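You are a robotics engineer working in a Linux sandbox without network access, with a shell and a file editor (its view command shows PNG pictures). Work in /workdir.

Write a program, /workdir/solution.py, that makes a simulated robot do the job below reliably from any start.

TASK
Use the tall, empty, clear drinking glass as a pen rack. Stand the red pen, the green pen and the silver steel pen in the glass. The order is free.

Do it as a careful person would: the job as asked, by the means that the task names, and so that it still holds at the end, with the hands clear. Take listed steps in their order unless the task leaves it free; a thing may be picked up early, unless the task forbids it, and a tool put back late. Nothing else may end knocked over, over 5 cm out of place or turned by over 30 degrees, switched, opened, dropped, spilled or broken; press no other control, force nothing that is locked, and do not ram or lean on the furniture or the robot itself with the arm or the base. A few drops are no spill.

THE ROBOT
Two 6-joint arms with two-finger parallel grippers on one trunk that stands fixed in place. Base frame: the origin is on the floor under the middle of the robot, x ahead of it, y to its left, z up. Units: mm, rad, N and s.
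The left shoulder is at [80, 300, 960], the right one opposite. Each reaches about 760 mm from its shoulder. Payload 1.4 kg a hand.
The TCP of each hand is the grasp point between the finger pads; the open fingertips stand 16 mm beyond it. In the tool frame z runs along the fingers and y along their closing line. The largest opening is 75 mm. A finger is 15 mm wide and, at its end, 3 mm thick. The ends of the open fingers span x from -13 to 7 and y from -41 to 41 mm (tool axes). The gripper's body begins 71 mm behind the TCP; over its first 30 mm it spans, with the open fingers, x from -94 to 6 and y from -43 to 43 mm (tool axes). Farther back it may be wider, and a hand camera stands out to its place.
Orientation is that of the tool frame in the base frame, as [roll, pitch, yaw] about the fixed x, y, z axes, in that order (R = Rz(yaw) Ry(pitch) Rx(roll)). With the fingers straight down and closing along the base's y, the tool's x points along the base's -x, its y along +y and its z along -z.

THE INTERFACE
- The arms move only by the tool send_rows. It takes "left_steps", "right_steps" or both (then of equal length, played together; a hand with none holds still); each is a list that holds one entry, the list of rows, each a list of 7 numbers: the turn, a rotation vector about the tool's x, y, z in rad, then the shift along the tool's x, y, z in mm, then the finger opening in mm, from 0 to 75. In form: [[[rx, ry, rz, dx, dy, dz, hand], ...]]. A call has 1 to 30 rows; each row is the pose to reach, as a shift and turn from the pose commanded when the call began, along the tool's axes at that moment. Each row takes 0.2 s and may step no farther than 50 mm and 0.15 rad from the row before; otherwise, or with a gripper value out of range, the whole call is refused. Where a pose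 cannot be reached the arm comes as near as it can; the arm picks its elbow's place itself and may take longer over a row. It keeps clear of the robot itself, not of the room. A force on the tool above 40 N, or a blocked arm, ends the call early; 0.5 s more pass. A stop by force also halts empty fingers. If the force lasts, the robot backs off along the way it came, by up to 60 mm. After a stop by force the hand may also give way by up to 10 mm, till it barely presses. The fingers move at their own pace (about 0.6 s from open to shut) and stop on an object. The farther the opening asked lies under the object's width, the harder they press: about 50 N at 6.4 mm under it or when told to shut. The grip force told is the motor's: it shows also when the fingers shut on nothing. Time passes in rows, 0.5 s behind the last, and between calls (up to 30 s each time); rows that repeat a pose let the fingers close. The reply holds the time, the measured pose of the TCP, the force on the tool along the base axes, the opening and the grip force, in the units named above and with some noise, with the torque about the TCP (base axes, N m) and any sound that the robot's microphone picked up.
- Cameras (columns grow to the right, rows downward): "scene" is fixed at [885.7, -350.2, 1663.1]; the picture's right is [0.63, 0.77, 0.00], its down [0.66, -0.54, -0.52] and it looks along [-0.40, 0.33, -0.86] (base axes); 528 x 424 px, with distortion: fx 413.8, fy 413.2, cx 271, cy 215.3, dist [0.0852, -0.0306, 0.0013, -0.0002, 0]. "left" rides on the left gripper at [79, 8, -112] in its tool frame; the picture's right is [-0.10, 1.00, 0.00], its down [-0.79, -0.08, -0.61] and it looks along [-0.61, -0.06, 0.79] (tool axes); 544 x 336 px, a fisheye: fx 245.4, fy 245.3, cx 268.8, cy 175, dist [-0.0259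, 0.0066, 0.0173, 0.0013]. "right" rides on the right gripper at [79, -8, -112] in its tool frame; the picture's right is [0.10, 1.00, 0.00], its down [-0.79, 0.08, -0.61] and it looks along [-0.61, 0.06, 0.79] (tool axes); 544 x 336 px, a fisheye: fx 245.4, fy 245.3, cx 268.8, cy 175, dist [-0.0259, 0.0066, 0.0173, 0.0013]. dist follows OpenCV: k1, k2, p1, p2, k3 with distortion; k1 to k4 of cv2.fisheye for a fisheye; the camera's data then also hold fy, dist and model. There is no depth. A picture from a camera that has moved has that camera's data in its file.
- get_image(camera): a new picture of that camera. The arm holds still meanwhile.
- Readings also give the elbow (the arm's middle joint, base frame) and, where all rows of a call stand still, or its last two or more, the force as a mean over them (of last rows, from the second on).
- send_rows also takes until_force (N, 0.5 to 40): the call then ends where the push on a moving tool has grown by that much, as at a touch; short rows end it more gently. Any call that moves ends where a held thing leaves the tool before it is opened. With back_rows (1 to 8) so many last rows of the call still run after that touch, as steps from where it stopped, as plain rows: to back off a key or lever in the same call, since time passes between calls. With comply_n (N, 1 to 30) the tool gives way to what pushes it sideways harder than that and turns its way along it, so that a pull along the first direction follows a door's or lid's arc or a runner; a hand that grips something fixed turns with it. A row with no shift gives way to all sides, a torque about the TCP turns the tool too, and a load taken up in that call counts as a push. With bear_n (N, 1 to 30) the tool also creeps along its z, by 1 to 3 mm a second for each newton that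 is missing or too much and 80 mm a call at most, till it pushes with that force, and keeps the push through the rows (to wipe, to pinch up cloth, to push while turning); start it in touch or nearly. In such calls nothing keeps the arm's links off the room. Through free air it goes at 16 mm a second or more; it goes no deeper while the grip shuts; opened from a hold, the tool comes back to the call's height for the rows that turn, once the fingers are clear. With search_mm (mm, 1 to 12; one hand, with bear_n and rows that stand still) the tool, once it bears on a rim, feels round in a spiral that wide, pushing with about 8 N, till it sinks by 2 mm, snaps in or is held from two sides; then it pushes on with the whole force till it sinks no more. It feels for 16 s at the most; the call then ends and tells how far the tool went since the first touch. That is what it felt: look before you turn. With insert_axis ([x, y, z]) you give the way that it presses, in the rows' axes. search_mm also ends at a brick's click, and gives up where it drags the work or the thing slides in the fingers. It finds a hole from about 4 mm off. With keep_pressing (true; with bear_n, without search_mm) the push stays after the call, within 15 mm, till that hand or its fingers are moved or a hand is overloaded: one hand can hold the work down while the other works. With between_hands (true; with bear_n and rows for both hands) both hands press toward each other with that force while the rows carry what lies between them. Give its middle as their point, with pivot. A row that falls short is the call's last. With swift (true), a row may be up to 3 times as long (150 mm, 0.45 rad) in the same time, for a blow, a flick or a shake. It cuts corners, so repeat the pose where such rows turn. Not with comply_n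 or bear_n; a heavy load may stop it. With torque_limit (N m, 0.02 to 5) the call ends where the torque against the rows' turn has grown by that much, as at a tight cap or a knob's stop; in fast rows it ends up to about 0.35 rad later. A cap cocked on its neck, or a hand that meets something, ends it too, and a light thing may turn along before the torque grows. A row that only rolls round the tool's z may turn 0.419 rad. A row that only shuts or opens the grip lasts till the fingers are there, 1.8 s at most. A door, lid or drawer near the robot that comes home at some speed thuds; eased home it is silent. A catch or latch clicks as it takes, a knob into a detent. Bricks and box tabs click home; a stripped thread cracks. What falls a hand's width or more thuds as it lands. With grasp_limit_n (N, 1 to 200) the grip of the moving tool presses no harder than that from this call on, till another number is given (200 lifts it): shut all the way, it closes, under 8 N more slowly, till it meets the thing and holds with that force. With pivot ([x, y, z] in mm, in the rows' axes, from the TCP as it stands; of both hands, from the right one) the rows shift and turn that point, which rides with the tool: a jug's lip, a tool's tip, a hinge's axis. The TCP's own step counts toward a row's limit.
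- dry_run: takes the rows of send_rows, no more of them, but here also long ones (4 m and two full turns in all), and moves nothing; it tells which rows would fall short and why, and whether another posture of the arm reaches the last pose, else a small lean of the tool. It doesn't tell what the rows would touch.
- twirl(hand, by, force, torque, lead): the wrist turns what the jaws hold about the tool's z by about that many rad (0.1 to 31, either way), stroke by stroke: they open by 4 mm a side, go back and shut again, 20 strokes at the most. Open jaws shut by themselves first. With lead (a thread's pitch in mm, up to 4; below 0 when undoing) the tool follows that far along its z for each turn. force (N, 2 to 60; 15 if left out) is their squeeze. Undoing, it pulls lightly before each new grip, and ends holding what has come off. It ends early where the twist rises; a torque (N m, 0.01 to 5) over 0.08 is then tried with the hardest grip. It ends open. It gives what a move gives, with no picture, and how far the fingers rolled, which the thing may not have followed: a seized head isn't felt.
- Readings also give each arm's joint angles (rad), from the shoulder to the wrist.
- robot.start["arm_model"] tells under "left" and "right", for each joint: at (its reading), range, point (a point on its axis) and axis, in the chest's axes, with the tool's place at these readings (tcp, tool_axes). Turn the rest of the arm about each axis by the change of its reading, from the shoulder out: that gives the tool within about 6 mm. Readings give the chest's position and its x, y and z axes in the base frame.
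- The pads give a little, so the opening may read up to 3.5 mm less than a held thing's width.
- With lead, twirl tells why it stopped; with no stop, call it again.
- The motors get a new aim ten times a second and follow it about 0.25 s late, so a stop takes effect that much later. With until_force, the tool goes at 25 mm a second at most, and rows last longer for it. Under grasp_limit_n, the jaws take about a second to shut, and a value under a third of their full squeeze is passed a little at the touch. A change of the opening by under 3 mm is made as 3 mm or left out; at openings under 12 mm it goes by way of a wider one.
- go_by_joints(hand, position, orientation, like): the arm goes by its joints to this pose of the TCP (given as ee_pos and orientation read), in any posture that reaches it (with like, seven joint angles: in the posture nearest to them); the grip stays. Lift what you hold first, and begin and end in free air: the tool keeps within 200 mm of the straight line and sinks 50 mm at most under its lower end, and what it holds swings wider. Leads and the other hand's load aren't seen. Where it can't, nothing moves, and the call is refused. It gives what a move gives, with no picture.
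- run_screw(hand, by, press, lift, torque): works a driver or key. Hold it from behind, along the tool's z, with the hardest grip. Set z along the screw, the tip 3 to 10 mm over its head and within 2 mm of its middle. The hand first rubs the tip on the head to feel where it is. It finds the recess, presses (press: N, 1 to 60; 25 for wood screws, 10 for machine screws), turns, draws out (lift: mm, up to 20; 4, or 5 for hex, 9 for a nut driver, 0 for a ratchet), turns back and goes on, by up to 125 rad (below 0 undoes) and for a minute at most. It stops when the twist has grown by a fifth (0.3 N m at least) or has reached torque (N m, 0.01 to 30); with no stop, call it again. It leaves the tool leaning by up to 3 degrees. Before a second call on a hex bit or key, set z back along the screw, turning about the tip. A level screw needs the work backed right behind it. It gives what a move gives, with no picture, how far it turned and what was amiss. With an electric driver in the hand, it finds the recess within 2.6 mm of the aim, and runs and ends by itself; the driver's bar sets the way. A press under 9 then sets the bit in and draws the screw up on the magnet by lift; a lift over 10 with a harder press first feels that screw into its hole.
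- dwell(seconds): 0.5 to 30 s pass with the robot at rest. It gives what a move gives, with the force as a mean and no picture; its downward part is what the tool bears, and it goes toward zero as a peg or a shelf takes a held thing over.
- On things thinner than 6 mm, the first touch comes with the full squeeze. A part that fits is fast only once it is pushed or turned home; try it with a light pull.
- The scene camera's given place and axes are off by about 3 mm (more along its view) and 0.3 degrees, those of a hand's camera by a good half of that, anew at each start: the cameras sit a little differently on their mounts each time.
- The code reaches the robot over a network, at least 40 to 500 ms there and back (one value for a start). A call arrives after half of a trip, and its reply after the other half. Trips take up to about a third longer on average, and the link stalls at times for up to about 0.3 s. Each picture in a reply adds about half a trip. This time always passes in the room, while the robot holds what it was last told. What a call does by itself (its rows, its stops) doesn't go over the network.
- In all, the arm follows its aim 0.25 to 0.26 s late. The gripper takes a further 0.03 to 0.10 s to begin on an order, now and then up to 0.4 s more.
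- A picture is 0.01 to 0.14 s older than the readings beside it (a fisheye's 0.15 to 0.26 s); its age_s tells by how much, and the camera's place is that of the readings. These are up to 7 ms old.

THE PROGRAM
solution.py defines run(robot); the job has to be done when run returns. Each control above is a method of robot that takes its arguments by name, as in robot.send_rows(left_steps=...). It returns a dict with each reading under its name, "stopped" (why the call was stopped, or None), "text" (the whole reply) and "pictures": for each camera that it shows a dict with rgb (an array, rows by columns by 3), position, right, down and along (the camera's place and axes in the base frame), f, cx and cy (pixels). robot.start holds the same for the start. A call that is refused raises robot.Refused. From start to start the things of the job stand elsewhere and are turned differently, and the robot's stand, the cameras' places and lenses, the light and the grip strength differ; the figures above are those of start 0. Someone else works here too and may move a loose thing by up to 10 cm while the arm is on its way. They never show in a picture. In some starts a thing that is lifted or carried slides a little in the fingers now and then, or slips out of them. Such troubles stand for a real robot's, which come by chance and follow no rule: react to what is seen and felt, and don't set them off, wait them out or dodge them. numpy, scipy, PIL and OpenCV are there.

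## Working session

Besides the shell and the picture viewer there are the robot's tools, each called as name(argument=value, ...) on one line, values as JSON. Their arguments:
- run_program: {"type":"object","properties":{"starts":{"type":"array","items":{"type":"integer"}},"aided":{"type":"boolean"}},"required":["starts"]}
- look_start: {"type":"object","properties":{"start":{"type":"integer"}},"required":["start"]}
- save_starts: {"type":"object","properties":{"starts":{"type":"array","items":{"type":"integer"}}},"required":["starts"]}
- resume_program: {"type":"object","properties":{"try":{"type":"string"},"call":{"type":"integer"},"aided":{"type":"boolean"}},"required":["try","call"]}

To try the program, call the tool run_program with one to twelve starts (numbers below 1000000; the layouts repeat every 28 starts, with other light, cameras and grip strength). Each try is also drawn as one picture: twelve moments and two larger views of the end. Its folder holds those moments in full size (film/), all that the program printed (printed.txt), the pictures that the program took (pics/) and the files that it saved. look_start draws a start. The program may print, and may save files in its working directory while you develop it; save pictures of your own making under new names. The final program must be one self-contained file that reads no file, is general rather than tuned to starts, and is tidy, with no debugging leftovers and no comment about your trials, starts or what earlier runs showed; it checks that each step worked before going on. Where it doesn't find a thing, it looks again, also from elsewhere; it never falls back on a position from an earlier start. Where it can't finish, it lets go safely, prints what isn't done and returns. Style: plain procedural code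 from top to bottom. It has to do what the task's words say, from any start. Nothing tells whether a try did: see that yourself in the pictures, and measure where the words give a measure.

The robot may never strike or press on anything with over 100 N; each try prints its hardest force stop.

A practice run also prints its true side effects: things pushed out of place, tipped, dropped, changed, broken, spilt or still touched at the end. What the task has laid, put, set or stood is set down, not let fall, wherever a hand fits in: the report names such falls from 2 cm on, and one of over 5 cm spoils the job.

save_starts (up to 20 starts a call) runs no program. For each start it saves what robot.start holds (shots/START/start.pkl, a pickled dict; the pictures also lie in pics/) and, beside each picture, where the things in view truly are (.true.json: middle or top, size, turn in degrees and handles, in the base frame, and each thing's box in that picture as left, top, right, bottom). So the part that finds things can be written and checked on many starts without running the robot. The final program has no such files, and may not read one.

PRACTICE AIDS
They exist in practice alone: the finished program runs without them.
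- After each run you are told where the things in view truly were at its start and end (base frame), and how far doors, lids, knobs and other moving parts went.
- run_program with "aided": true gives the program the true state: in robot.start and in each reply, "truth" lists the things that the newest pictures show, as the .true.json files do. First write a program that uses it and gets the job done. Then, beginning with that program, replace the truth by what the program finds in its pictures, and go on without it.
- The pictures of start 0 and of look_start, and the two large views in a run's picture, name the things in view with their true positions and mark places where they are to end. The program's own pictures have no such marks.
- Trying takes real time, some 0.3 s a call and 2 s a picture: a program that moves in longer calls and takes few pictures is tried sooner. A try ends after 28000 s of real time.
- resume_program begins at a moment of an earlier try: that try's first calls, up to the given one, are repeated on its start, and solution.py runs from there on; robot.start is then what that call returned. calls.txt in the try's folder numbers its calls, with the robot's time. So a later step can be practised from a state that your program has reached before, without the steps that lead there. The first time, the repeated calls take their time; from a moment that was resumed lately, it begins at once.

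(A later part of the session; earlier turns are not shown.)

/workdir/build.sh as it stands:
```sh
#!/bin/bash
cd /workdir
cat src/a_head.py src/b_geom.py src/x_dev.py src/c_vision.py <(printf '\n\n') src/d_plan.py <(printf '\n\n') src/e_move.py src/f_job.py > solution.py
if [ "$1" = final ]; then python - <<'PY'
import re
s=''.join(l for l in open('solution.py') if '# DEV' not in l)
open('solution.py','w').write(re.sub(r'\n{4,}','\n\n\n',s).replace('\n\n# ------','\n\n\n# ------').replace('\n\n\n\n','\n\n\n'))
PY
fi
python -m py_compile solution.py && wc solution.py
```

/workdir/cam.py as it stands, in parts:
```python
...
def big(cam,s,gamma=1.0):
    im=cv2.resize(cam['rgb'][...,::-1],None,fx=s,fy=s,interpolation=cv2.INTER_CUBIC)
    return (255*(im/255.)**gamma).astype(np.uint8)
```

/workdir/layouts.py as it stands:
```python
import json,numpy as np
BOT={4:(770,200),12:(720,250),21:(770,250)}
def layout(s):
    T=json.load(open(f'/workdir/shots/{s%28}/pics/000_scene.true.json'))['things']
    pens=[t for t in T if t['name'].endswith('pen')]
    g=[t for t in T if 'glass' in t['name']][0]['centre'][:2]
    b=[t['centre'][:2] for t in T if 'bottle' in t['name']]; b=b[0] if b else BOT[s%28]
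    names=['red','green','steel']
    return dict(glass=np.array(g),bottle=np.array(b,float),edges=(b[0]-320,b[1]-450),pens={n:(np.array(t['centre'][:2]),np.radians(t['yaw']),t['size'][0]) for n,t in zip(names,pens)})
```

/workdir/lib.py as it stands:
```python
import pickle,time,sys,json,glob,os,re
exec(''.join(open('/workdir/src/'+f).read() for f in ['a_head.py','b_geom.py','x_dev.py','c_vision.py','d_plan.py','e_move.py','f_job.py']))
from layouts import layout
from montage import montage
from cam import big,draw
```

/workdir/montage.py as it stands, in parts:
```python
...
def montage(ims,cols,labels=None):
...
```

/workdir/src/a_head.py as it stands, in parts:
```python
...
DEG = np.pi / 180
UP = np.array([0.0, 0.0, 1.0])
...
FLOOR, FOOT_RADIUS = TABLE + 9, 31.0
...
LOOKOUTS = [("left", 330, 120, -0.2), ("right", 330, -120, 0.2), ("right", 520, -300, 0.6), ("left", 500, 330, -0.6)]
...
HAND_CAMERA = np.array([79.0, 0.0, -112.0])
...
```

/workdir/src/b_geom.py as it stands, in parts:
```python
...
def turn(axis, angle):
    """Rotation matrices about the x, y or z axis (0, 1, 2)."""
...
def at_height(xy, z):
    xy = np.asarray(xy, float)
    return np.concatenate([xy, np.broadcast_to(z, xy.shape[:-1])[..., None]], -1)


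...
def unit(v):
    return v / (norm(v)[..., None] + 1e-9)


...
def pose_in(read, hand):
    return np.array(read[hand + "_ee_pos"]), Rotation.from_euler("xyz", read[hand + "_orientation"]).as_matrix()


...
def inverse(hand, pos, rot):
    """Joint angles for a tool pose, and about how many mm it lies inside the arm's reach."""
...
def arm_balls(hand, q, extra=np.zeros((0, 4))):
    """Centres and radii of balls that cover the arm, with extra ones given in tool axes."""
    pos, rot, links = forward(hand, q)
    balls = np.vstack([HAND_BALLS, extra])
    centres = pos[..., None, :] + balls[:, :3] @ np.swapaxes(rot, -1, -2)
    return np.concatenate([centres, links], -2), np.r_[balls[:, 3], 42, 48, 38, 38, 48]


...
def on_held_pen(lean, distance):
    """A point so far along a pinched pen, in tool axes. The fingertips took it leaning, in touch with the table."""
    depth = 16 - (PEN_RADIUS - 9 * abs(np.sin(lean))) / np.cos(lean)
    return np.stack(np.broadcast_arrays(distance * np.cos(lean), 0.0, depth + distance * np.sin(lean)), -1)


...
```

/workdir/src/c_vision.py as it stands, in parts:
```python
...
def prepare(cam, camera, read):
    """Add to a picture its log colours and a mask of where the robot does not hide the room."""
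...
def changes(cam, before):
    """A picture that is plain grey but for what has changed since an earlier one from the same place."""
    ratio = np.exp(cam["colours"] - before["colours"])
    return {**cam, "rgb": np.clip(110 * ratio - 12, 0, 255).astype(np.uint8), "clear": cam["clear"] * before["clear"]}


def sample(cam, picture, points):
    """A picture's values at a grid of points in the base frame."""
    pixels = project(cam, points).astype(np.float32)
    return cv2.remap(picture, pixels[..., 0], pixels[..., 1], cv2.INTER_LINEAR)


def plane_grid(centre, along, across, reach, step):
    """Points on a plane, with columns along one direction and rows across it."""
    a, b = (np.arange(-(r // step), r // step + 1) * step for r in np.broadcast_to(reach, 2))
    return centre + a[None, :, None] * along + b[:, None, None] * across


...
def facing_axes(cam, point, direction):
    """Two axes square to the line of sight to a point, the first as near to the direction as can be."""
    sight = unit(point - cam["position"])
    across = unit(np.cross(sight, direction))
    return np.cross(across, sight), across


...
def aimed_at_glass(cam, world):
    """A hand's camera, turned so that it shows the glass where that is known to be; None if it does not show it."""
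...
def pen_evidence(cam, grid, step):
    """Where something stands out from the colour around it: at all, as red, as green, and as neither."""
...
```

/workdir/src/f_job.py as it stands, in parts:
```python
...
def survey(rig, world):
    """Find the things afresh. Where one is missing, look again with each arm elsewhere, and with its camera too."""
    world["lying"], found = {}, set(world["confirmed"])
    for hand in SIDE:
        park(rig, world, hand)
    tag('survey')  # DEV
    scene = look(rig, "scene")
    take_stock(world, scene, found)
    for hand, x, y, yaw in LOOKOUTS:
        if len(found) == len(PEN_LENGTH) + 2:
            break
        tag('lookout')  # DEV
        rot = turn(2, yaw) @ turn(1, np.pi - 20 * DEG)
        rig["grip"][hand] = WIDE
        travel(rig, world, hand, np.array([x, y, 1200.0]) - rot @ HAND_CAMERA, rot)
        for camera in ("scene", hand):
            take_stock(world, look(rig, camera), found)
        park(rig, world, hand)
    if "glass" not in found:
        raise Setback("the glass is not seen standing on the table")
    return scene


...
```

```bash
cd /workdir; python - <<'EOF'
import sys; sys.path.insert(0,'/workdir')
from lib import *
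for hand,x,y,yaw in [("left", 280, 130, -0.3), ("left",250,150,-0.3),("right", 470, -380, 0.8),("right", 420, -380, 0.7),("right", 520, -400, 1.0), ("left", 420, 360, -0.7)]:
  for z in (1080,1110,1140):
    for f in (20,26):
        rot = turn(2, yaw) @ turn(1, np.pi - f * DEG); pos=np.array([x, y, z]) - rot @ HAND_CAMERA
        q,room=inverse(hand,pos,rot); c,r=arm_balls(hand,q)
        print(hand,x,y,z,f,pos.round(),q,round(room),(c[:,2]-r).min().round())
EOF
```

```text
left 280 130 1080 20 [ 388.   97. 1002.] [-0.57  0.29  1.4   1.11 -0.09 -0.25] 64 1009.0
left 280 130 1080 26 [ 395.   95. 1014.] [-0.57  0.23  1.46  1.02 -0.12 -0.25] 77 1021.0
left 280 130 1110 20 [ 388.   97. 1032.] [-0.57  0.31  1.25  1.24 -0.09 -0.25] 44 1039.0
left 280 130 1110 26 [ 395.   95. 1044.] [-0.57  0.25  1.31  1.15 -0.12 -0.25] 58 1051.0
left 280 130 1140 20 [ 388.   97. 1062.] [-0.57  0.36  1.06  1.38 -0.09 -0.25] 23 1069.0
left 280 130 1140 26 [ 395.   95. 1074.] [-0.57  0.29  1.12  1.29 -0.12 -0.25] 37 1081.0
left 250 150 1080 20 [ 358.  117. 1002.] [-0.56  0.15  1.58  1.08 -0.09 -0.25] 69 1009.0
left 250 150 1080 26 [ 365.  115. 1014.] [-0.57  0.08  1.62  1.   -0.12 -0.25] 81 1021.0
left 250 150 1110 20 [ 358.  117. 1032.] [-0.56  0.16  1.44  1.2  -0.09 -0.25] 50 1039.0
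left 250 150 1110 26 [ 365.  115. 1044.] [-0.57  0.1   1.48  1.12 -0.12 -0.25] 62 1051.0
left 250 150 1140 20 [ 358.  117. 1062.] [-0.56  0.2   1.27  1.33 -0.09 -0.25] 30 1069.0
left 250 150 1140 26 [ 365.  115. 1074.] [-0.57  0.14  1.31  1.25 -0.12 -0.25] 43 1081.0
right 470 -380 1080 20 [ 548. -299. 1002.] [-0.02  1.    0.24  1.66 -0.25 -0.79] -19 1005.0
right 470 -380 1080 26 [ 554. -294. 1014.] [-0.04  0.97  0.24  1.62 -0.33 -0.78] -12 1020.0
right 470 -380 1110 20 [ 548. -299. 1032.] [-0.02  0.95  0.24  1.71 -0.25 -0.79] -26 1025.0
right 470 -380 1110 26 [ 554. -294. 1044.] [-0.04  0.92  0.24  1.66 -0.33 -0.78] -20 1039.0
right 470 -380 1140 20 [ 548. -299. 1062.] [-0.02  0.91  0.24  1.75 -0.25 -0.79] -43 1043.0
right 470 -380 1140 26 [ 554. -294. 1074.] [-0.04  0.88  0.24  1.71 -0.33 -0.78] -38 1057.0
right 420 -380 1080 20 [ 506. -307. 1002.] [-0.04  0.62  0.92  1.35 -0.23 -0.71] 28 1009.0
right 420 -380 1080 26 [ 512. -303. 1014.] [-0.06  0.56  0.98  1.26 -0.31 -0.7 ] 35 1021.0
right 420 -380 1110 20 [ 506. -307. 1032.] [-0.04  0.7   0.65  1.53 -0.23 -0.71] 1 1039.0
right 420 -380 1110 26 [ 512. -303. 1044.] [-0.06  0.63  0.74  1.43 -0.31 -0.7 ] 15 1051.0
right 420 -380 1140 20 [ 506. -307. 1062.] [-0.04  0.85  0.24  1.78 -0.23 -0.71] -37 1064.0
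right 420 -380 1140 26 [ 512. -303. 1074.] [-0.06  0.83  0.24  1.73 -0.31 -0.7 ] -30 1079.0
right 520 -400 1080 20 [ 581. -305. 1002.] [-0.04  1.03  0.24  1.68 -0.3  -1.01] -42 988.0
right 520 -400 1080 26 [ 585. -299. 1014.] [-0.05  1.01  0.24  1.65 -0.39 -1.01] -39 1001.0
right 520 -400 1110 20 [ 581. -305. 1032.] [-0.04  0.99  0.24  1.73 -0.3  -1.01] -58 1008.0
right 520 -400 1110 26 [ 585. -299. 1044.] [-0.05  0.97  0.24  1.7  -0.39 -1.01] -55 1020.0
right 520 -400 1140 20 [ 581. -305. 1062.] [-0.04  0.95  0.24  1.77 -0.3  -1.01] -75 1026.0
right 520 -400 1140 26 [ 585. -299. 1074.] [-0.05  0.92  0.24  1.74 -0.39 -1.01] -73 1038.0
left 420 360 1080 20 [ 506.  287. 1002.] [-0.01  0.61  0.93  1.33  0.22  0.66] 30 1009.0
left 420 360 1080 26 [ 512.  283. 1014.] [0.01 0.55 1.   1.24 0.29 0.66] 36 1021.0
left 420 360 1110 20 [ 506.  287. 1032.] [-0.01  0.69  0.67  1.51  0.22  0.66] 4 1039.0
left 420 360 1110 26 [ 512.  283. 1044.] [0.01 0.61 0.76 1.41 0.29 0.66] 18 1051.0
left 420 360 1140 20 [ 506.  287. 1062.] [-0.01  0.85  0.24  1.78  0.22  0.66] -36 1065.0
left 420 360 1140 26 [ 512.  283. 1074.] [0.01 0.82 0.24 1.72 0.29 0.66] -28 1080.0
```

```bash
cd /workdir; sed -i 's/^LOOKOUTS = .*/LOOKOUTS = [("left", 270, 140, -0.2), ("right", 270, -140, 0.2), ("right", 400, -370, 0.6), ("left", 400, 350, -0.6)]/' src/a_head.py; sed -i 's/np.pi - 20 \* DEG)$/np.pi - 25 * DEG)/; s/np.array(\[x, y, 1200.0\])/np.array([x, y, 1115.0])/' src/f_job.py; ./build.sh; python - <<'EOF'
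import sys; sys.path.insert(0,'/workdir')
from lib import *
for hand,x,y,yaw in LOOKOUTS:
    rot = turn(2, yaw) @ turn(1, np.pi - 25 * DEG); pos=np.array([x, y, 1115.0]) - rot @ HAND_CAMERA
    q,room=inverse(hand,pos,rot); c,r=arm_balls(hand,q)
    print(hand,pos,q,room,(c[:,2]-r).min(), rot@np.array([-0.61,0,0.79]))
EOF
```

```text
 1200  7779 58512 solution.py
left [ 386.56  116.37 1046.88] [-0.54  0.2   1.35  1.18 -0.14 -0.31] 53.73315476425471 1054.387472364069 [ 0.87 -0.18 -0.46]
right [ 386.56 -116.37 1046.88] [0.54 0.2  1.35 1.18 0.14 0.31] 53.73315476425471 1054.387472364069 [ 0.87  0.18 -0.46]
right [ 498.16 -302.85 1046.88] [-0.05  0.54  0.87  1.38 -0.26 -0.6 ] 23.528106967936104 1054.387472364069 [ 0.73  0.5  -0.46]
left [ 498.16  282.85 1046.88] [0.   0.53 0.88 1.36 0.24 0.56] 26.17875499167238 1054.387472364069 [ 0.73 -0.5  -0.46]
```

run_program(starts=[2], aided=true)

```text
start 2: the program ran to its end; ended at 1116 s after 672 calls; force stops 1, the hardest at 40 N; side effects: none; picture: runs/010_start2/film.png
truly, at the start (base frame, mm): pen middle [367.0, 69.0, 785.0], turned 93.0 degrees; drinking glass middle [591.0, 42.0, 838.0], turned 91.0 degrees; pen middle [574.0, -183.0, 785.0], turned 67.0 degrees; steel pen middle [416.0, -130.0, 785.0], turned 82.0 degrees; water bottle middle [670.0, 200.0, 886.0], turned -90.0 degrees; foil pouch middle [680.0, 330.0, 782.0], turned -95.0 degrees; lid middle [670.0, 200.0, 990.0], turned -90.0 degrees; foil pouch middle [680.0, 440.0, 782.0], turned -86.0 degrees; sponge middle [675.0, 565.0, 796.0]
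truly, at the end (base frame, mm): pen middle [611.0, 39.0, 858.0], turned -2.0 degrees; drinking glass middle [591.0, 42.0, 838.0], turned 91.0 degrees; pen middle [601.0, 62.0, 858.0], turned -117.0 degrees; steel pen middle [582.0, 44.0, 844.0], turned -87.0 degrees; lid middle [670.0, 200.0, 990.0], turned -90.0 degrees; water bottle middle [670.0, 200.0, 886.0], turned -90.0 degrees; foil pouch middle [680.0, 330.0, 782.0], turned -95.0 degrees; sealer arm middle [896.0, 300.0, 916.0], turned to -0.0 degrees (shut 0.0, open 24.0)
truly, parts that move: sealer arm turns from 0 (shut) to 24 (open) degrees: -0 at the start, -0 to -0 on the way, -0 at the end
7] F [5.2, -1.6, -3.4] open 40.0 0.1  
       r t 1099.2 4 [ 3.  -7.1 43.7] [-4.4  3.1 -2.7] at [352.0, -212.1, 840.7] F [-0.5, 0.1, -2.8] open 40.0 0.0  
-- touch steel
       r t 1100.6 4 [ -1.  -38.    2.6] [ 5.3 -1.   2.4] at [356.3, -251.1, 845.7] F [2.7, -0.6, -1.1] open 40.0 0.0  
       r t 1101.4 1 [-5.3  1.  -1.2] [-0.4  0.1 -0.2] at [350.6, -250.0, 844.3] F [5.1, -1.2, -0.8] open 40.0 0.0  
       r t 1102.4 2 [  0.7   3.3 -20. ] [ 2.4 -2.5  4.6] at [353.7, -249.2, 828.9] F [-0.3, -0.6, 2.5] open 40.0 0.1  
       r t 1103.2 1 [ -1.4   2.7 -10.8] [ 0.4 -0.8 -0. ] at [352.7, -247.3, 818.1] F [-0.9, -0.7, 2.6] open 40.0 0.2  
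       r t 1104.0 1 [-0.7  1.4 -6. ] [-1.2 -0.1  0.4] at [350.8, -246.0, 812.5] F [0.0, -0.1, 1.7] open 40.0 0.0  
       r t 1104.9 1 [ 0.6  0.5 -6. ] [ 0.  -0.5  0.1] at [351.4, -246.0, 806.6] F [-0.1, -0.7, 2.1] open 40.0 0.1  
       r t 1105.7 1 [ 0.2  0.5 -6. ] [ 0.3 -0.6  0.4] at [351.9, -246.1, 801.0] F [-0.1, -1.8, 1.7] open 40.0 0.0  
       r t 1106.5 1 [-0.2  0.5 -6. ] [0.5 0.8 2.8] at [352.2, -244.8, 797.8] F [-1.4, -2.8, 8.8] open 39.7 0.0  
       r t 1107.3 1 [-0.4 -0.4 -6. ] [0.5 0.2 5.8] at [352.3, -245.0, 797.6] F [-4.6, -2.7, 10.2] open 39.7 0.0  
       r t 1108.1 1 [-0.5 -0.2 -6. ] [ 0.3 -0.4  5.3] at [352.1, -245.6, 796.9] F [-4.5, -4.4, 15.7] open 39.7 0.1  
   pic 207 right ('pen', [611, 39, 858], -2, 76) ('drink', [591, 42, 838], 91, 0) ('pen', [601, 62, 858], -117, 78) ('steel', [582, 44, 844], -87, 113)
   close {'xy': array([ 358., -197.]), 'yaw': 1.47, 'score': 0.5} [0. 3.] 2.0 1.21
   miss 2.95 -0.27 2.0 True
-- shut steel
       r t 1109.6 2 [0. 0. 0.] [ 6.1 -0.9  0.1] at [358.2, -246.5, 797.0] F [-4.2, -3.4, 13.9] open 25.7 0.1  
       r t 1110.8 2 [0. 0. 0.] [ 4.1 -0.5  0. ] at [362.3, -247.0, 797.0] F [-2.0, -4.4, 13.1] open 16.2 4.0  
       r t 1112.0 2 [0. 0. 0.] [-7.8  1.1  0.5] at [354.5, -245.9, 797.5] F [-4.2, -4.8, 15.7] open 0.0 39.3  
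       r t 1113.3 2 [0. 0. 0.] [-17.8   2.1   0.4] at [336.7, -243.8, 797.9] F [-6.8, -8.3, 19.9] open 39.4 0.0  
       r t 1114.3 2 [ 0.  0. 20.] [  2.5   1.4 -18.8] at [339.2, -242.4, 799.1] F [2.8, -2.4, -1.8] open 40.0 0.1  
       r t 1115.7 4 [-3.2 -6.1 44. ] [ 5.7  3.8 -2.2] at [341.7, -244.7, 840.9] F [1.5, 0.5, -0.7] open 40.0 0.1  
Starting afresh: the fingers have not shut on the steel pen
Not done: the steel pen is not seen standing in the glass.
Not done: the red pen is not seen standing in the glass.
The green pen stands in the glass.
```

```bash
cd /workdir; grep -v '^       [lr] t' runs/010_start2/printed.txt | cut -c1-220 | head -230
```

```text
-- survey
   pic 0 scene ('pen', [367, 69, 785], 93, 0) ('drink', [591, 42, 838], 91, 0) ('pen', [574, -183, 785], 67, 0) ('steel', [416, -130, 785], 82, 0)
   bottle [666. 202.] 0.49 [ 356. -244.]
   glass [587.   43.5] 0.75
   red {'xy': array([363.5,  71. ]), 'yaw': 1.54, 'score': 0.56}
   green {'xy': array([ 567.5, -181.5]), 'yaw': 1.15, 'score': 0.78}
   steel {'xy': array([ 419.5, -130. ]), 'yaw': 4.61, 'score': 0.77}
   {'name': 'steel', 'hand': 'right', 'flip': 3.14, 'lean': 0.17, 'roll': 0.0, 'ahead': 103.0, 'fetch': False, 'cost': 3.56}
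-- watch
   pic 1 left ('pen', [367, 69, 785], 93, 0) ('drink', [591, 42, 838], 91, 0) ('pen', [574, -183, 785], 67, 0) ('steel', [416, -130, 785], 82, 0)
-- hover steel
   pic 2 right ('pen', [367, 69, 785], 93, 0) ('drink', [591, 42, 838], 91, 0) ('pen', [574, -183, 785], 67, 0) ('steel', [416, -130, 785], 82, 0)
   close {'xy': array([ 418.5, -134. ]), 'yaw': 4.5, 'score': 0.73} [-1. -4.] -6.0 0.0
-- touch steel
   pic 3 right ('pen', [367, 69, 785], 93, 0) ('drink', [591, 42, 838], 91, 0) ('pen', [574, -183, 785], 67, 0) ('steel', [416, -130, 785], 82, 0)
   close {'xy': array([ 418.5, -139. ]), 'yaw': 4.52, 'score': 0.61} [ 0. -5.] 1.0 -0.48
   miss -5.61 -1.29 1.0 True
-- touch steel
   pic 4 right ('pen', [367, 69, 785], 93, 0) ('drink', [591, 42, 838], 91, 0) ('pen', [574, -183, 785], 67, 0) ('steel', [416, -130, 785], 82, 0)
   close {'xy': array([ 418.5, -139. ]), 'yaw': 4.52, 'score': 0.61} [0. 0.] 0.0 -0.78
   miss -0.3 0.61 0.0 True
-- shut steel
-- lifted
   pic 5 scene ('pen', [367, 69, 785], 93, 0) ('drink', [591, 42, 838], 91, 0) ('pen', [574, -183, 785], 67, 0) ('steel', [409, -128, 826], 80, 1)
   glass [1.5 0. ] 0.86 [1.5 0. ] 0.86
-- above steel
   [0.84 0.55] 0.0 0.0
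   pic 6 scene ('pen', [367, 69, 785], 93, 0) ('drink', [591, 42, 838], 91, 0) ('pen', [574, -183, 785], 67, 0) ('steel', [595, 46, 1000], -128, 83)
   glass [1.5 0. ] 0.85 [1.5 0. ] 0.85
   sighting False 6.25 3.75 4.63 0.34
   pic 7 left ('pen', [367, 69, 785], 93, 0) ('drink', [591, 42, 838], 91, 0) ('pen', [574, -183, 785], 67, 0) ('steel', [595, 46, 1000], -128, 83)
   aimed [11. -3. 13.] 0.67 0.22
   sighting False 11.25 -8.4 1.48 0.36
   measured [ -7.4   -5.19 -12.23] [ 3.02 -3.77 -0.01] 3.47 3.25
   centre [-8.16 -6.63 22.88] 5.43
   pic 8 scene ('pen', [367, 69, 785], 93, 0) ('drink', [591, 42, 838], 91, 0) ('pen', [574, -183, 785], 67, 0) ('steel', [604, 49, 969], -161, 81)
   glass [1.5 0. ] 0.79 [1.5 0. ] 0.79
   sighting False 32.5 -7.43 -3.4 0.19
   sighting True 38.75 -35.97 -12.45 0.38
   pic 9 left ('pen', [367, 69, 785], 93, 0) ('drink', [591, 42, 838], 91, 0) ('pen', [574, -183, 785], 67, 0) ('steel', [604, 49, 969], -161, 81)
   aimed [11. -4. 14.] 0.61 0.2
   sighting False 1.25 -0.3 -1.43 0.33
   measured [ -7.44  29.07 -15.13] [-6.01 10.44 -0.17] 3.61 35.46
   pic 10 left ('pen', [367, 69, 785], 93, 0) ('drink', [591, 42, 838], 91, 0) ('pen', [574, -183, 785], 67, 0) ('steel', [605, 49, 969], -161, 81)
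   aimed [ 10. -19.  28.] 0.48 0.17
   sighting True 1.25 4.33 -2.93 0.24
   measured [ -7.44  29.07 -15.13] [-6.01 10.44 -0.17] 3.61 35.46
   pic 11 left ('pen', [367, 69, 785], 93, 0) ('drink', [591, 42, 838], 91, 0) ('pen', [574, -183, 785], 67, 0) ('steel', [605, 49, 969], -161, 81)
   aimed [ 10. -39.  15.] 0.35 0.25
   measured [ -7.44  29.07 -15.13] [-6.01 10.44 -0.17] 3.61 35.46
Once more: the steel pen is not seen clearly over the glass
-- above steel
   [0.84 0.55] 0.0 0.0
   pic 12 scene ('pen', [367, 69, 785], 93, 0) ('drink', [591, 42, 838], 91, 0) ('pen', [574, -183, 785], 67, 0) ('steel', [595, 44, 998], -131, 82)
   glass [1.5 1.5] 0.74 [1.5 1.5] 0.74
   sighting False 7.5 5.94 5.49 0.35
   pic 13 left ('pen', [367, 69, 785], 93, 0) ('drink', [591, 42, 838], 91, 0) ('pen', [574, -183, 785], 67, 0) ('steel', [595, 44, 998], -131, 82)
   aimed [ 10. -36.  16.] 0.39 0.26
   sighting True 30.0 9.11 1.48 0.28
   pic 14 left ('pen', [367, 69, 785], 93, 0) ('drink', [591, 42, 838], 91, 0) ('pen', [574, -183, 785], 67, 0) ('steel', [594, 44, 998], -130, 82)
   aimed [13. -3. 13.] 0.69 0.21
   sighting True 11.25 -7.15 1.48 0.35
   measured [ -5.27  -7.2  -12.49] [ 3.32 -4.49 -0.03] 3.48 2.8
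   centre [-7.39 -9.22 21.61] 5.71
   pic 15 scene ('pen', [367, 69, 785], 93, 0) ('drink', [591, 42, 838], 91, 0) ('pen', [574, -183, 785], 67, 0) ('steel', [606, 51, 983], -164, 82)
   glass [1.5 0. ] 0.81 [1.5 0. ] 0.81
   sighting False 36.25 -5.68 -1.79 0.18
   sighting True 36.25 -20.4 -2.68 0.36
   pic 16 left ('pen', [367, 69, 785], 93, 0) ('drink', [591, 42, 838], 91, 0) ('pen', [574, -183, 785], 67, 0) ('steel', [606, 51, 983], -164, 82)
   aimed [13. -3. 13.] 0.69 0.19
   sighting True 18.75 0.31 1.44 0.38
   measured [ -4.86  14.94 -28.44] [ 0.31  2.37 -0.2 ] 3.55 21.62
   pic 17 left ('pen', [367, 69, 785], 93, 0) ('drink', [591, 42, 838], 91, 0) ('pen', [574, -183, 785], 67, 0) ('steel', [606, 51, 983], -164, 82)
   aimed [ 10. -19.  28.] 0.54 0.15
   sighting True 15.0 3.98 -4.41 0.27
   measured [ -4.86  14.94 -28.44] [ 0.31  2.37 -0.2 ] 3.55 21.62
   pic 18 left ('pen', [367, 69, 785], 93, 0) ('drink', [591, 42, 838], 91, 0) ('pen', [574, -183, 785], 67, 0) ('steel', [606, 51, 983], -164, 82)
   aimed [ 10. -35.  16.] 0.4 0.24
   sighting True 8.75 2.88 -22.75 0.3
   measured [  0.36   8.73 -20.85] [ 6.34 -9.04  0.16] 2.66 22.5
Once more: the steel pen is not seen clearly over the glass
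-- above steel
   [0.84 0.55] 0.0 0.0
   pic 19 scene ('pen', [367, 69, 785], 93, 0) ('drink', [591, 42, 838], 91, 0) ('pen', [574, -183, 785], 67, 0) ('steel', [593, 44, 1000], -129, 82)
   glass [0. 0.] 0.76 [0. 0.] 0.76
   sighting False 6.25 4.71 5.5 0.38
   pic 20 left ('pen', [367, 69, 785], 93, 0) ('drink', [591, 42, 838], 91, 0) ('pen', [574, -183, 785], 67, 0) ('steel', [593, 44, 1000], -129, 82)
   aimed [ 10. -36.  15.] 0.4 0.24
   sighting True 28.75 11.61 1.48 0.3
   measured [-16.     0.91 -25.12] [-0.61 -1.91  0.19] 5.39 7.98
   centre [-20.    -2.09  11.49] 1.9
   pic 21 scene ('pen', [367, 69, 785], 93, 0) ('drink', [591, 42, 838], 91, 0) ('pen', [574, -183, 785], 67, 0) ('steel', [611, 48, 991], -128, 83)
   glass [0. 0.] 0.69 [0. 0.] 0.69
   sighting False 2.5 3.12 -1.74 0.39
   pic 22 left ('pen', [367, 69, 785], 93, 0) ('drink', [591, 42, 838], 91, 0) ('pen', [574, -183, 785], 67, 0) ('steel', [612, 48, 991], -128, 83)
   aimed [ 10. -33.  15.] 0.39 0.25
   sighting True 6.25 1.57 -22.8 0.34
   measured [-3.11 -1.46 -5.78] [ 9.52 -9.47 -0.02] 4.92 2.21
   centre [-2.51 -1.71 -3.5 ] 14.62
-- bottom steel
   height -7.51 0.0
   pic 23 scene ('pen', [367, 69, 785], 93, 0) ('drink', [591, 42, 838], 91, 0) ('pen', [574, -183, 785], 67, 0) ('steel', [612, 35, 857], -126, 84)
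   glass [1.5 1.5] 0.43 [1.5 1.5] 0.43
-- release steel
-- confirm steel
   pic 24 left ('pen', [367, 69, 785], 93, 0) ('drink', [591, 42, 838], 91, 0) ('pen', [574, -183, 785], 67, 0) ('steel', [585, 43, 844], -76, 103)
   aimed [ 10. -34.  15.] 0.41 0.22
   sighting True 17.5 -31.74 -22.4 0.14
   pic 25 scene ('pen', [367, 69, 785], 93, 0) ('drink', [591, 42, 838], 91, 0) ('pen', [574, -183, 785], 67, 0) ('steel', [585, 43, 844], -76, 103)
   glass [0. 0.] 0.73 [0. 0.] 0.73
   sighting False 2.5 22.0 16.86 0.18
   sighting True -10.0 -7.68 12.54 0.2
-- survey
   pic 26 scene ('pen', [367, 69, 785], 93, 0) ('drink', [591, 42, 838], 91, 0) ('pen', [574, -183, 785], 67, 0) ('steel', [585, 43, 844], -76, 103)
   bottle [666. 202.] 0.49 [ 356. -244.]
   glass [587.   43.5] 0.74
   red {'xy': array([363.5,  71. ]), 'yaw': 1.54, 'score': 0.55}
   green {'xy': array([ 567.5, -182.5]), 'yaw': 1.13, 'score': 0.78}
   steel {'xy': array([379.,  71.]), 'yaw': 1.59, 'score': 0.31}
-- lookout
   pic 27 scene ('pen', [367, 69, 785], 93, 0) ('drink', [591, 42, 838], 91, 0) ('pen', [574, -183, 785], 67, 0) ('steel', [585, 43, 844], -76, 103)
   steel {'xy': array([378.5,  63. ]), 'yaw': 4.75, 'score': 0.33}
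   pic 28 left ('pen', [367, 69, 785], 93, 0) ('drink', [591, 42, 838], 91, 0) ('pen', [574, -183, 785], 67, 0) ('steel', [585, 43, 844], -76, 103)
   aimed [ 10. -18.  23.] 0.47 0.19
   steel {'xy': array([ 362.5, -173. ]), 'yaw': 1.55, 'score': 0.49}
-- lookout
   pic 29 scene ('pen', [367, 69, 785], 93, 0) ('drink', [591, 42, 838], 91, 0) ('pen', [574, -183, 785], 67, 0) ('steel', [585, 43, 844], -76, 103)
   steel {'xy': array([377.5,  65. ]), 'yaw': 4.75, 'score': 0.31}
   pic 30 right ('pen', [367, 69, 785], 93, 0) ('drink', [591, 42, 838], 91, 0) ('pen', [574, -183, 785], 67, 0) ('steel', [585, 43, 844], -76, 103)
   aimed [ 6.  2. 10.] 0.33 0.19
   steel {'xy': array([364. , 216.5]), 'yaw': 4.69, 'score': 0.58}
   {'name': 'steel', 'hand': 'left', 'flip': 0.0, 'lean': 0.17, 'roll': 0.0, 'ahead': 103.0, 'fetch': False, 'cost': 11.49}
-- watch
   pic 31 right ('pen', [367, 69, 785], 93, 0) ('drink', [591, 42, 838], 91, 0) ('pen', [574, -183, 785], 67, 0) ('steel', [585, 43, 844], -76, 103)
-- hover steel
   pic 32 left ('pen', [367, 69, 785], 93, 0) ('drink', [591, 42, 838], 91, 0) ('pen', [574, -183, 785], 67, 0) ('steel', [585, 43, 844], -76, 103)
   close {'xy': array([360.5, 219.5]), 'yaw': 4.63, 'score': 0.32} [-3.5  3. ] -4.0 0.0
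Starting afresh: the steel pen is not under the hand
-- survey
   pic 33 scene ('pen', [367, 69, 785], 93, 0) ('drink', [591, 42, 838], 91, 0) ('pen', [574, -183, 785], 67, 0) ('steel', [585, 43, 844], -76, 103)
   bottle [666. 202.] 0.49 [ 356. -244.]
   glass [587.   43.5] 0.73
   red {'xy': array([363.5,  71. ]), 'yaw': 1.54, 'score': 0.56}
   green {'xy': array([ 567.5, -181.5]), 'yaw': 1.15, 'score': 0.79}
   steel {'xy': array([379.,  69.]), 'yaw': 1.59, 'score': 0.32}
-- lookout
   pic 34 scene ('pen', [367, 69, 785], 93, 0) ('drink', [591, 42, 838], 91, 0) ('pen', [574, -183, 785], 67, 0) ('steel', [585, 43, 844], -76, 103)
   steel {'xy': array([378.5,  60. ]), 'yaw': 4.75, 'score': 0.33}
   pic 35 left ('pen', [367, 69, 785], 93, 0) ('drink', [591, 42, 838], 91, 0) ('pen', [574, -183, 785], 67, 0) ('steel', [585, 43, 844], -76, 103)
   aimed [ 11. -18.  25.] 0.45 0.2
   steel {'xy': array([ 360.5, -172. ]), 'yaw': 1.54, 'score': 0.39}
   {'name': 'red', 'hand': 'left', 'flip': 3.14, 'lean': 0.09, 'roll': 0.0, 'ahead': 116.0, 'fetch': False, 'cost': 10.47}
-- watch
   pic 36 right ('pen', [367, 69, 785], 93, 0) ('drink', [591, 42, 838], 91, 0) ('pen', [574, -183, 785], 67, 0) ('steel', [585, 43, 844], -76, 103)
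-- hover red
   pic 37 left ('pen', [367, 69, 785], 93, 0) ('drink', [591, 42, 838], 91, 0) ('pen', [574, -183, 785], 67, 0) ('steel', [585, 43, 844], -76, 103)
   close {'xy': array([372. ,  61.5]), 'yaw': 1.61, 'score': 0.53} [ 8.5 -9.5] 4.0 0.0
-- touch red
   pic 38 left ('pen', [367, 69, 785], 93, 0) ('drink', [591, 42, 838], 91, 0) ('pen', [574, -183, 785], 67, 0) ('steel', [585, 43, 844], -76, 103)
   close {'xy': array([367.,  61.]), 'yaw': 1.59, 'score': 0.54} [-5.  -0.5] -1.0 -3.58
   miss 0.05 -4.71 -1.0 True
-- shut red
-- lifted
   pic 39 scene ('pen', [379, 67, 823], 93, 59) ('drink', [591, 42, 838], 91, 0) ('pen', [574, -183, 785], 67, 0) ('steel', [585, 43, 844], -76, 103)
   glass [1.5 0. ] 0.77 [1.5 0. ] 0.77
-- above red
   [ 0.9  -0.44] 0.0 0.0
   pic 40 scene ('pen', [600, 46, 995], -28, 83) ('drink', [591, 42, 838], 91, 0) ('pen', [574, -183, 785], 67, 0) ('steel', [585, 43, 844], -76, 103)
   glass [1.5 0. ] 0.73 [1.5 0. ] 0.73
   sighting False 22.5 -12.08 -3.7 0.56
   pic 41 right ('pen', [600, 46, 995], -28, 83) ('drink', [591, 42, 838], 91, 0) ('pen', [574, -183, 785], 67, 0) ('steel', [585, 43, 844], -76, 103)
   aimed [ 4.  8. 15.] 0.35 0.22
   pic 42 right ('pen', [600, 46, 995], -28, 83) ('drink', [591, 42, 838], 91, 0) ('pen', [574, -183, 785], 67, 0) ('steel', [585, 43, 844], -76, 103)
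   aimed [0. 8. 1.] 0.48 0.33
   sighting True 27.5 8.59 5.92 0.56
   measured [ -0.95  12.01 -27.69] [0.59 4.61 0.16] 5.22 2.05
   centre [-4.9  13.06  2.56] 4.36
   pic 43 scene ('pen', [605, 36, 991], -13, 81) ('drink', [591, 42, 838], 91, 0) ('pen', [574, -183, 785], 67, 0) ('steel', [585, 43, 844], -76, 103)
   glass [1.5 1.5] 0.68 [1.5 1.5] 0.68
   sighting False 2.5 -2.35 -0.88 0.6
   pic 44 right ('pen', [605, 36, 992], -13, 81) ('drink', [591, 42, 838], 91, 0) ('pen', [574, -183, 785], 67, 0) ('steel', [585, 43, 844], -76, 103)
   aimed [0. 8. 1.] 0.5 0.36
   sighting True -1.25 -1.93 1.47 0.62
   measured [ 0.39  0.29 -0.11] [0.23 1.15 0.06] 4.77 2.2
   centre [-0.59  0.83 -1.45] 2.15
-- bottom red
   height -3.48 0.0
   pic 45 scene ('pen', [605, 37, 859], -11, 82) ('drink', [591, 42, 838], 91, 0) ('pen', [574, -183, 785], 67, 0) ('steel', [589, 45, 844], -98, 112)
   glass [1.5 0. ] 0.56 [1.5 0. ] 0.56
-- release red
-- confirm red
   pic 46 right ('pen', [611, 38, 858], -2, 76) ('drink', [591, 42, 838], 91, 0) ('pen', [574, -183, 785], 67, 0) ('steel', [589, 45, 844], -98, 112)
   aimed [14. 42. 30.] 0.37 0.37
   pic 47 scene ('pen', [611, 38, 858], -2, 76) ('drink', [591, 42, 838], 91, 0) ('pen', [574, -183, 785], 67, 0) ('steel', [589, 45, 844], -98, 112)
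   glass [1.5 0. ] 0.77 [1.5 0. ] 0.77
   sighting False 13.75 0.99 -3.24 0.18
   sighting True -1.25 13.2 19.73 0.15
-- survey
   pic 48 scene ('pen', [611, 38, 858], -2, 76) ('drink', [591, 42, 838], 91, 0) ('pen', [574, -183, 785], 67, 0) ('steel', [589, 45, 844], -98, 112)
   bottle [666. 202.] 0.49 [ 356. -244.]
   glass [588.5  43.5] 0.75
   red {'xy': array([ 568.5, -181.5]), 'yaw': 1.15, 'score': 0.24}
   green {'xy': array([ 567.5, -181.5]), 'yaw': 1.15, 'score': 0.78}
   steel {'xy': array([ 584., -170.]), 'yaw': 1.22, 'score': 0.18}
-- lookout
   pic 49 scene ('pen', [611, 38, 858], -2, 76) ('drink', [591, 42, 838], 91, 0) ('pen', [574, -183, 785], 67, 0) ('steel', [589, 45, 844], -98, 112)
   red {'xy': array([ 569.5, -181.5]), 'yaw': 1.13, 'score': 0.24}
   steel {'xy': array([ 584., -170.]), 'yaw': 1.22, 'score': 0.18}
   pic 50 left ('pen', [611, 38, 858], -2, 76) ('drink', [591, 42, 838], 91, 0) ('pen', [574, -183, 785], 67, 0) ('steel', [589, 45, 844], -98, 112)
   aimed [ 10. -17.  23.] 0.38 0.2
   red {'xy': array([ 580., -180.]), 'yaw': 1.2, 'score': 0.25}
   steel {'xy': array([ 361.5, -173. ]), 'yaw': 1.55, 'score': 0.5}
-- lookout
   pic 51 scene ('pen', [611, 38, 858], -2, 76) ('drink', [591, 42, 838], 91, 0) ('pen', [574, -183, 785], 67, 0) ('steel', [589, 45, 844], -98, 112)
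   red {'xy': array([ 569.5, -181.5]), 'yaw': 1.13, 'score': 0.24}
   pic 52 right ('pen', [611, 38, 858], -2, 76) ('drink', [591, 42, 838], 91, 0) ('pen', [574, -183, 785], 67, 0) ('steel', [589, 45, 844], -98, 112)
   aimed [4. 2. 8.] 0.3 0.22
   red {'xy': array([ 566.5, -173.5]), 'yaw': 1.12, 'score': 0.22}
-- lookout
   pic 53 scene ('pen', [611, 38, 858], -2, 76) ('drink', [591, 42, 838], 91, 0) ('pen', [574, -183, 785], 67, 0) ('steel', [589, 45, 844], -98, 112)
   red {'xy': array([ 569.5, -181.5]), 'yaw': 1.13, 'score': 0.23}
   pic 54 right ('pen', [611, 38, 858], -2, 76) ('drink', [591, 42, 838], 91, 0) ('pen', [574, -183, 785], 67, 0) ('steel', [589, 45, 844], -98, 112)
   aimed [11. -0.  9.] 0.37 0.29
   red {'xy': array([ 583.5, -168. ]), 'yaw': 1.15, 'score': 0.18}
-- lookout
   pic 55 scene ('pen', [611, 38, 858], -2, 76) ('drink', [591, 42, 838], 91, 0) ('pen', [574, -183, 785], 67, 0) ('steel', [589, 45, 844], -98, 112)
   red {'xy': array([ 569. , -181.5]), 'yaw': 4.28, 'score': 0.24}
   pic 56 left ('pen', [611, 38, 858], -2, 76) ('drink', [591, 42, 838], 91, 0) ('pen', [574, -183, 785], 67, 0) ('steel', [589, 45, 844], -98, 112)
   aimed [14.  0. 12.] 0.36 0.14
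   red {'xy': array([ 599.5, -204.5]), 'yaw': 1.19, 'score': 0.21}
```

```bash
cd /workdir; cat > show.py <<'EOF'
import sys,pickle,glob
from cam import *; from montage import montage
run=glob.glob(f'runs/{int(sys.argv[1]):03d}_*')[0]; cols=int(sys.argv[2]); 
L=pickle.load(open(f'{run}/log.pkl','rb'))
idx=[]
for a in sys.argv[3:]:
    if '-' in a: x,y=a.split('-'); idx+=list(range(int(x),int(y)+1))
    else: idx.append(int(a))
s=min(1.0,3/cols) if cols>=3 else 1.45
cv2.imwrite('tmp/m1.png',montage([big(L[i]['cam'],s,0.85) for i in idx],cols,[f"{i} {L[i]['tag']} {L[i]['camera']}" for i in idx]))
EOF
python show.py 10 3 1 6-11 24 25 41 42 46
```

```text
(no output)
```

View /workdir/tmp/m1.png

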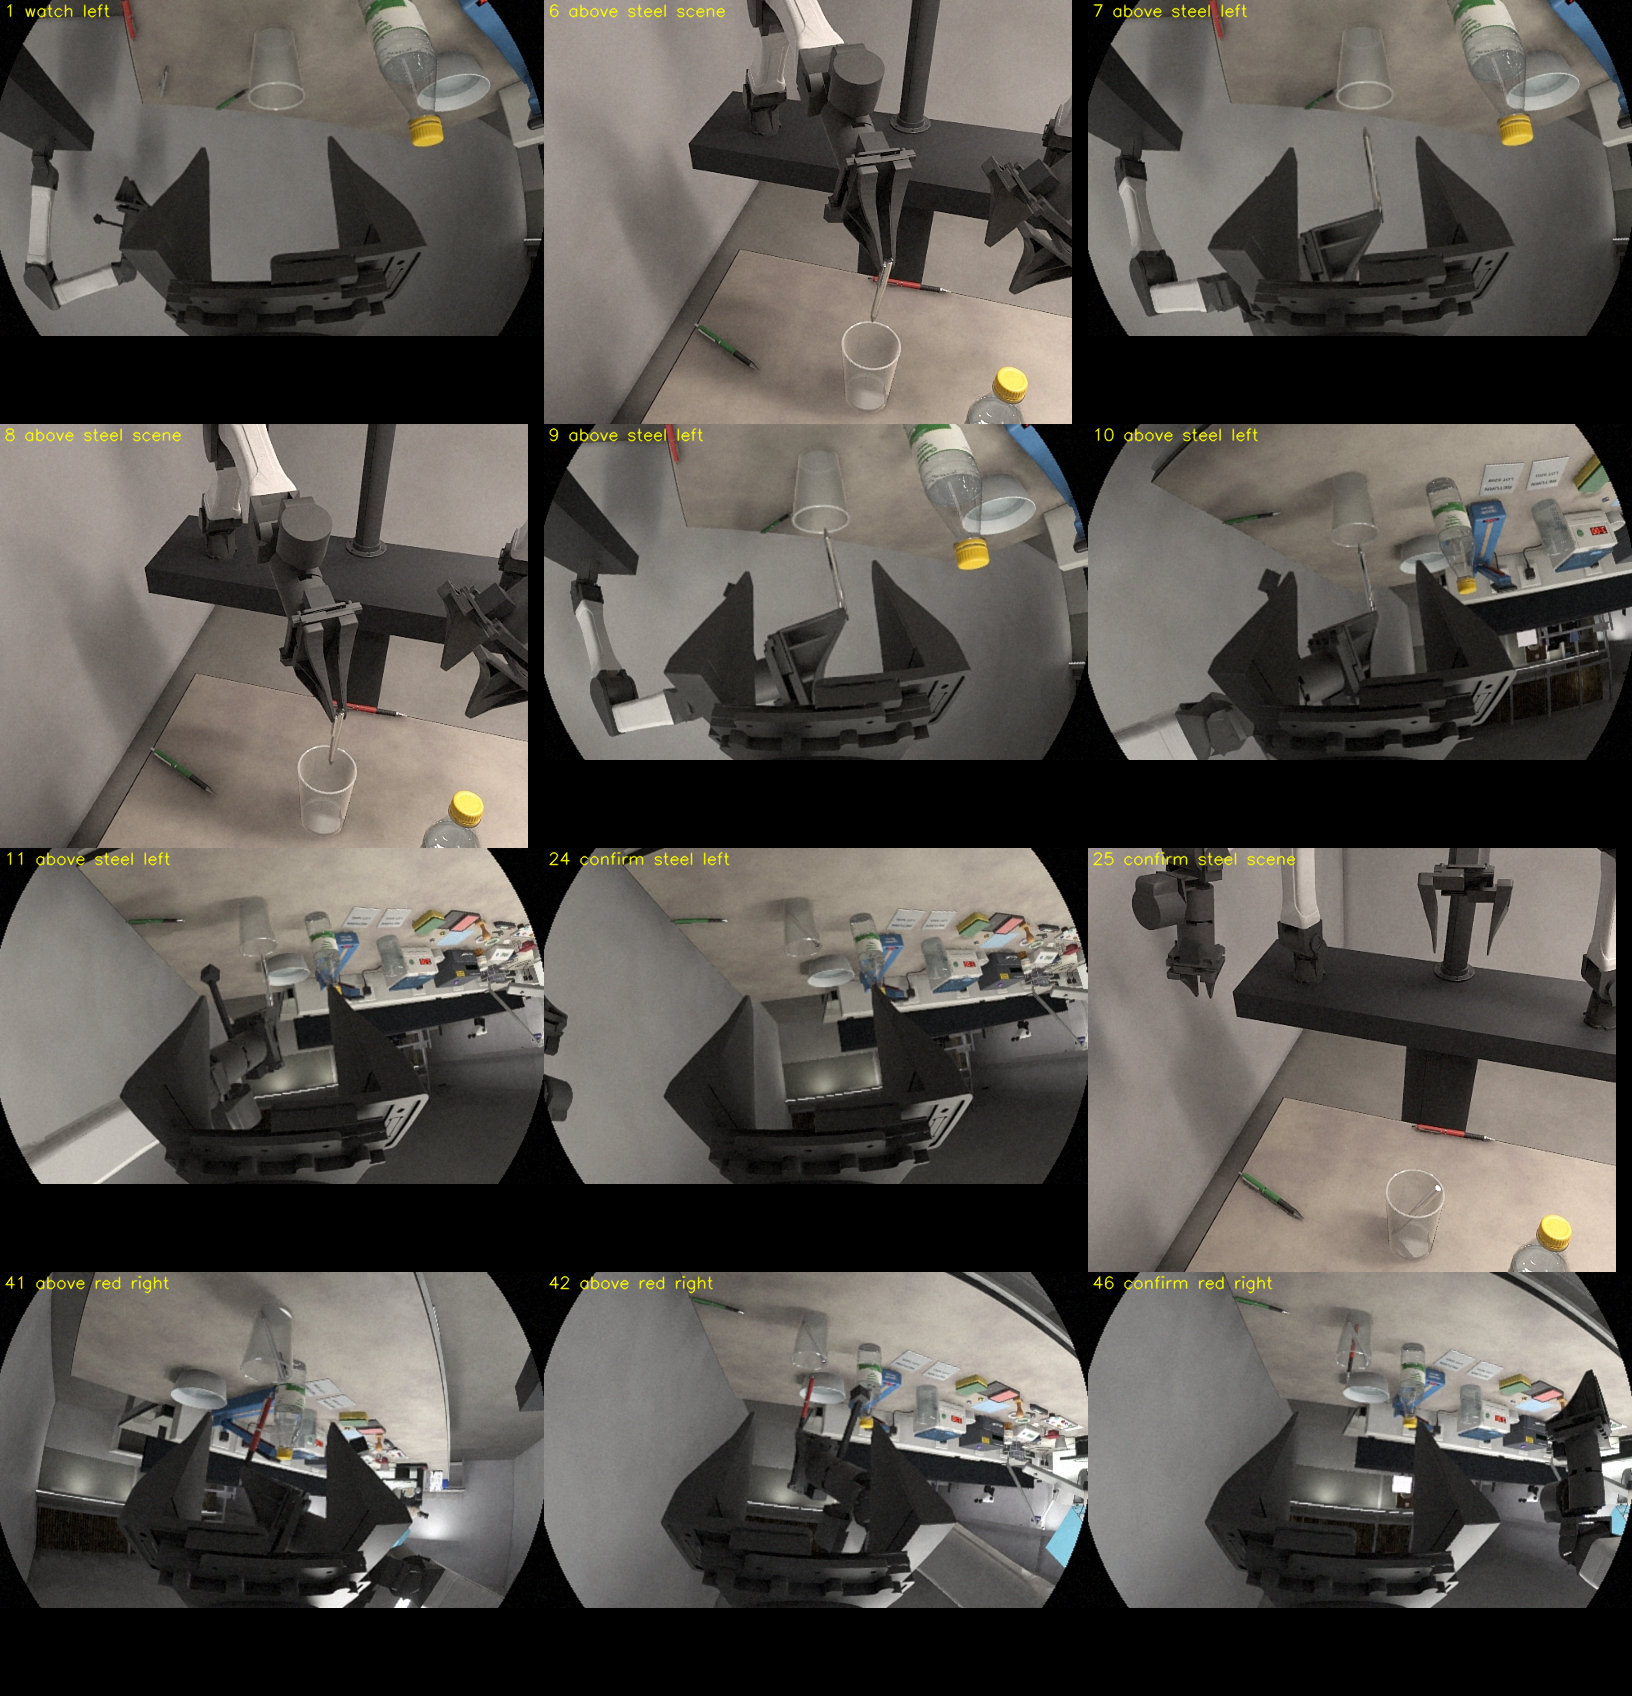

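```bash
cd /workdir; export OMP_NUM_THREADS=1; cat > tmp/heldview.py <<'EOF'
import sys; sys.path.insert(0,'.')
from lib import *
run=glob.glob(f'runs/{int(sys.argv[1]):03d}_*')[0]; L=pickle.load(open(run+'/log.pkl','rb'))
def P(i): e=L[i]; return prepare(e['cam'],e['camera'],e['read'])
ims=[];lab=[]
for a in sys.argv[2:]:
    i,b=map(int,a.split(',')); e=L[i]; w=e['world']; cam=P(i)
    if e['camera']!='scene': cam=aimed_at_glass(cam,w) or cam
    held=[(h,g) for h,g in e['held'].items() if g]
    if held:
        h,g=held[0]; pos,rot=pose_in(e['read'],h); tip=pos+rot@on_held_pen(g['lean'],g['ahead']); down=unit(tip-pos-rot@on_held_pen(g['lean'],0))
    else: tip=at_height(w['glass'],FLOOR); down=-UP
    mid=tip-65*down; al,ac=facing_axes(cam,mid,down); grid=plane_grid(mid,ac,al,(100,130),1.0)
    ch=changes(cam,P(b)); name=e['tag'].split()[1]
    ev=pen_evidence(ch,grid,1.0); ev2=pen_evidence(cam,grid,1.0)
    raw=sample(cam,cam['rgb'],grid)[...,::-1].copy(); raw[sample(cam,cam['clear'],grid)==0,0]=160
    ims+=[raw,np.clip((sample(cam,ch['rgb'],grid)[...,::-1].astype(float)-98)*3+128,0,255).astype(np.uint8),np.clip(ev[name]*200+60,0,255).astype(np.uint8),np.clip(ev2[name]*200+60,0,255).astype(np.uint8)]; lab+=[i,'','','']
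cv2.imwrite('tmp/m1.png',montage(ims,8,lab))
EOF
python tmp/heldview.py 10 6,0 7,1 8,0 9,1 15,0 21,0 25,0 47,33 40,33 41,36
```

```text
   aimed [11. -3. 13.] 0.67 0.22
   aimed [11. -4. 14.] 0.61 0.2
   aimed [ 4.  8. 15.] 0.35 0.22
```

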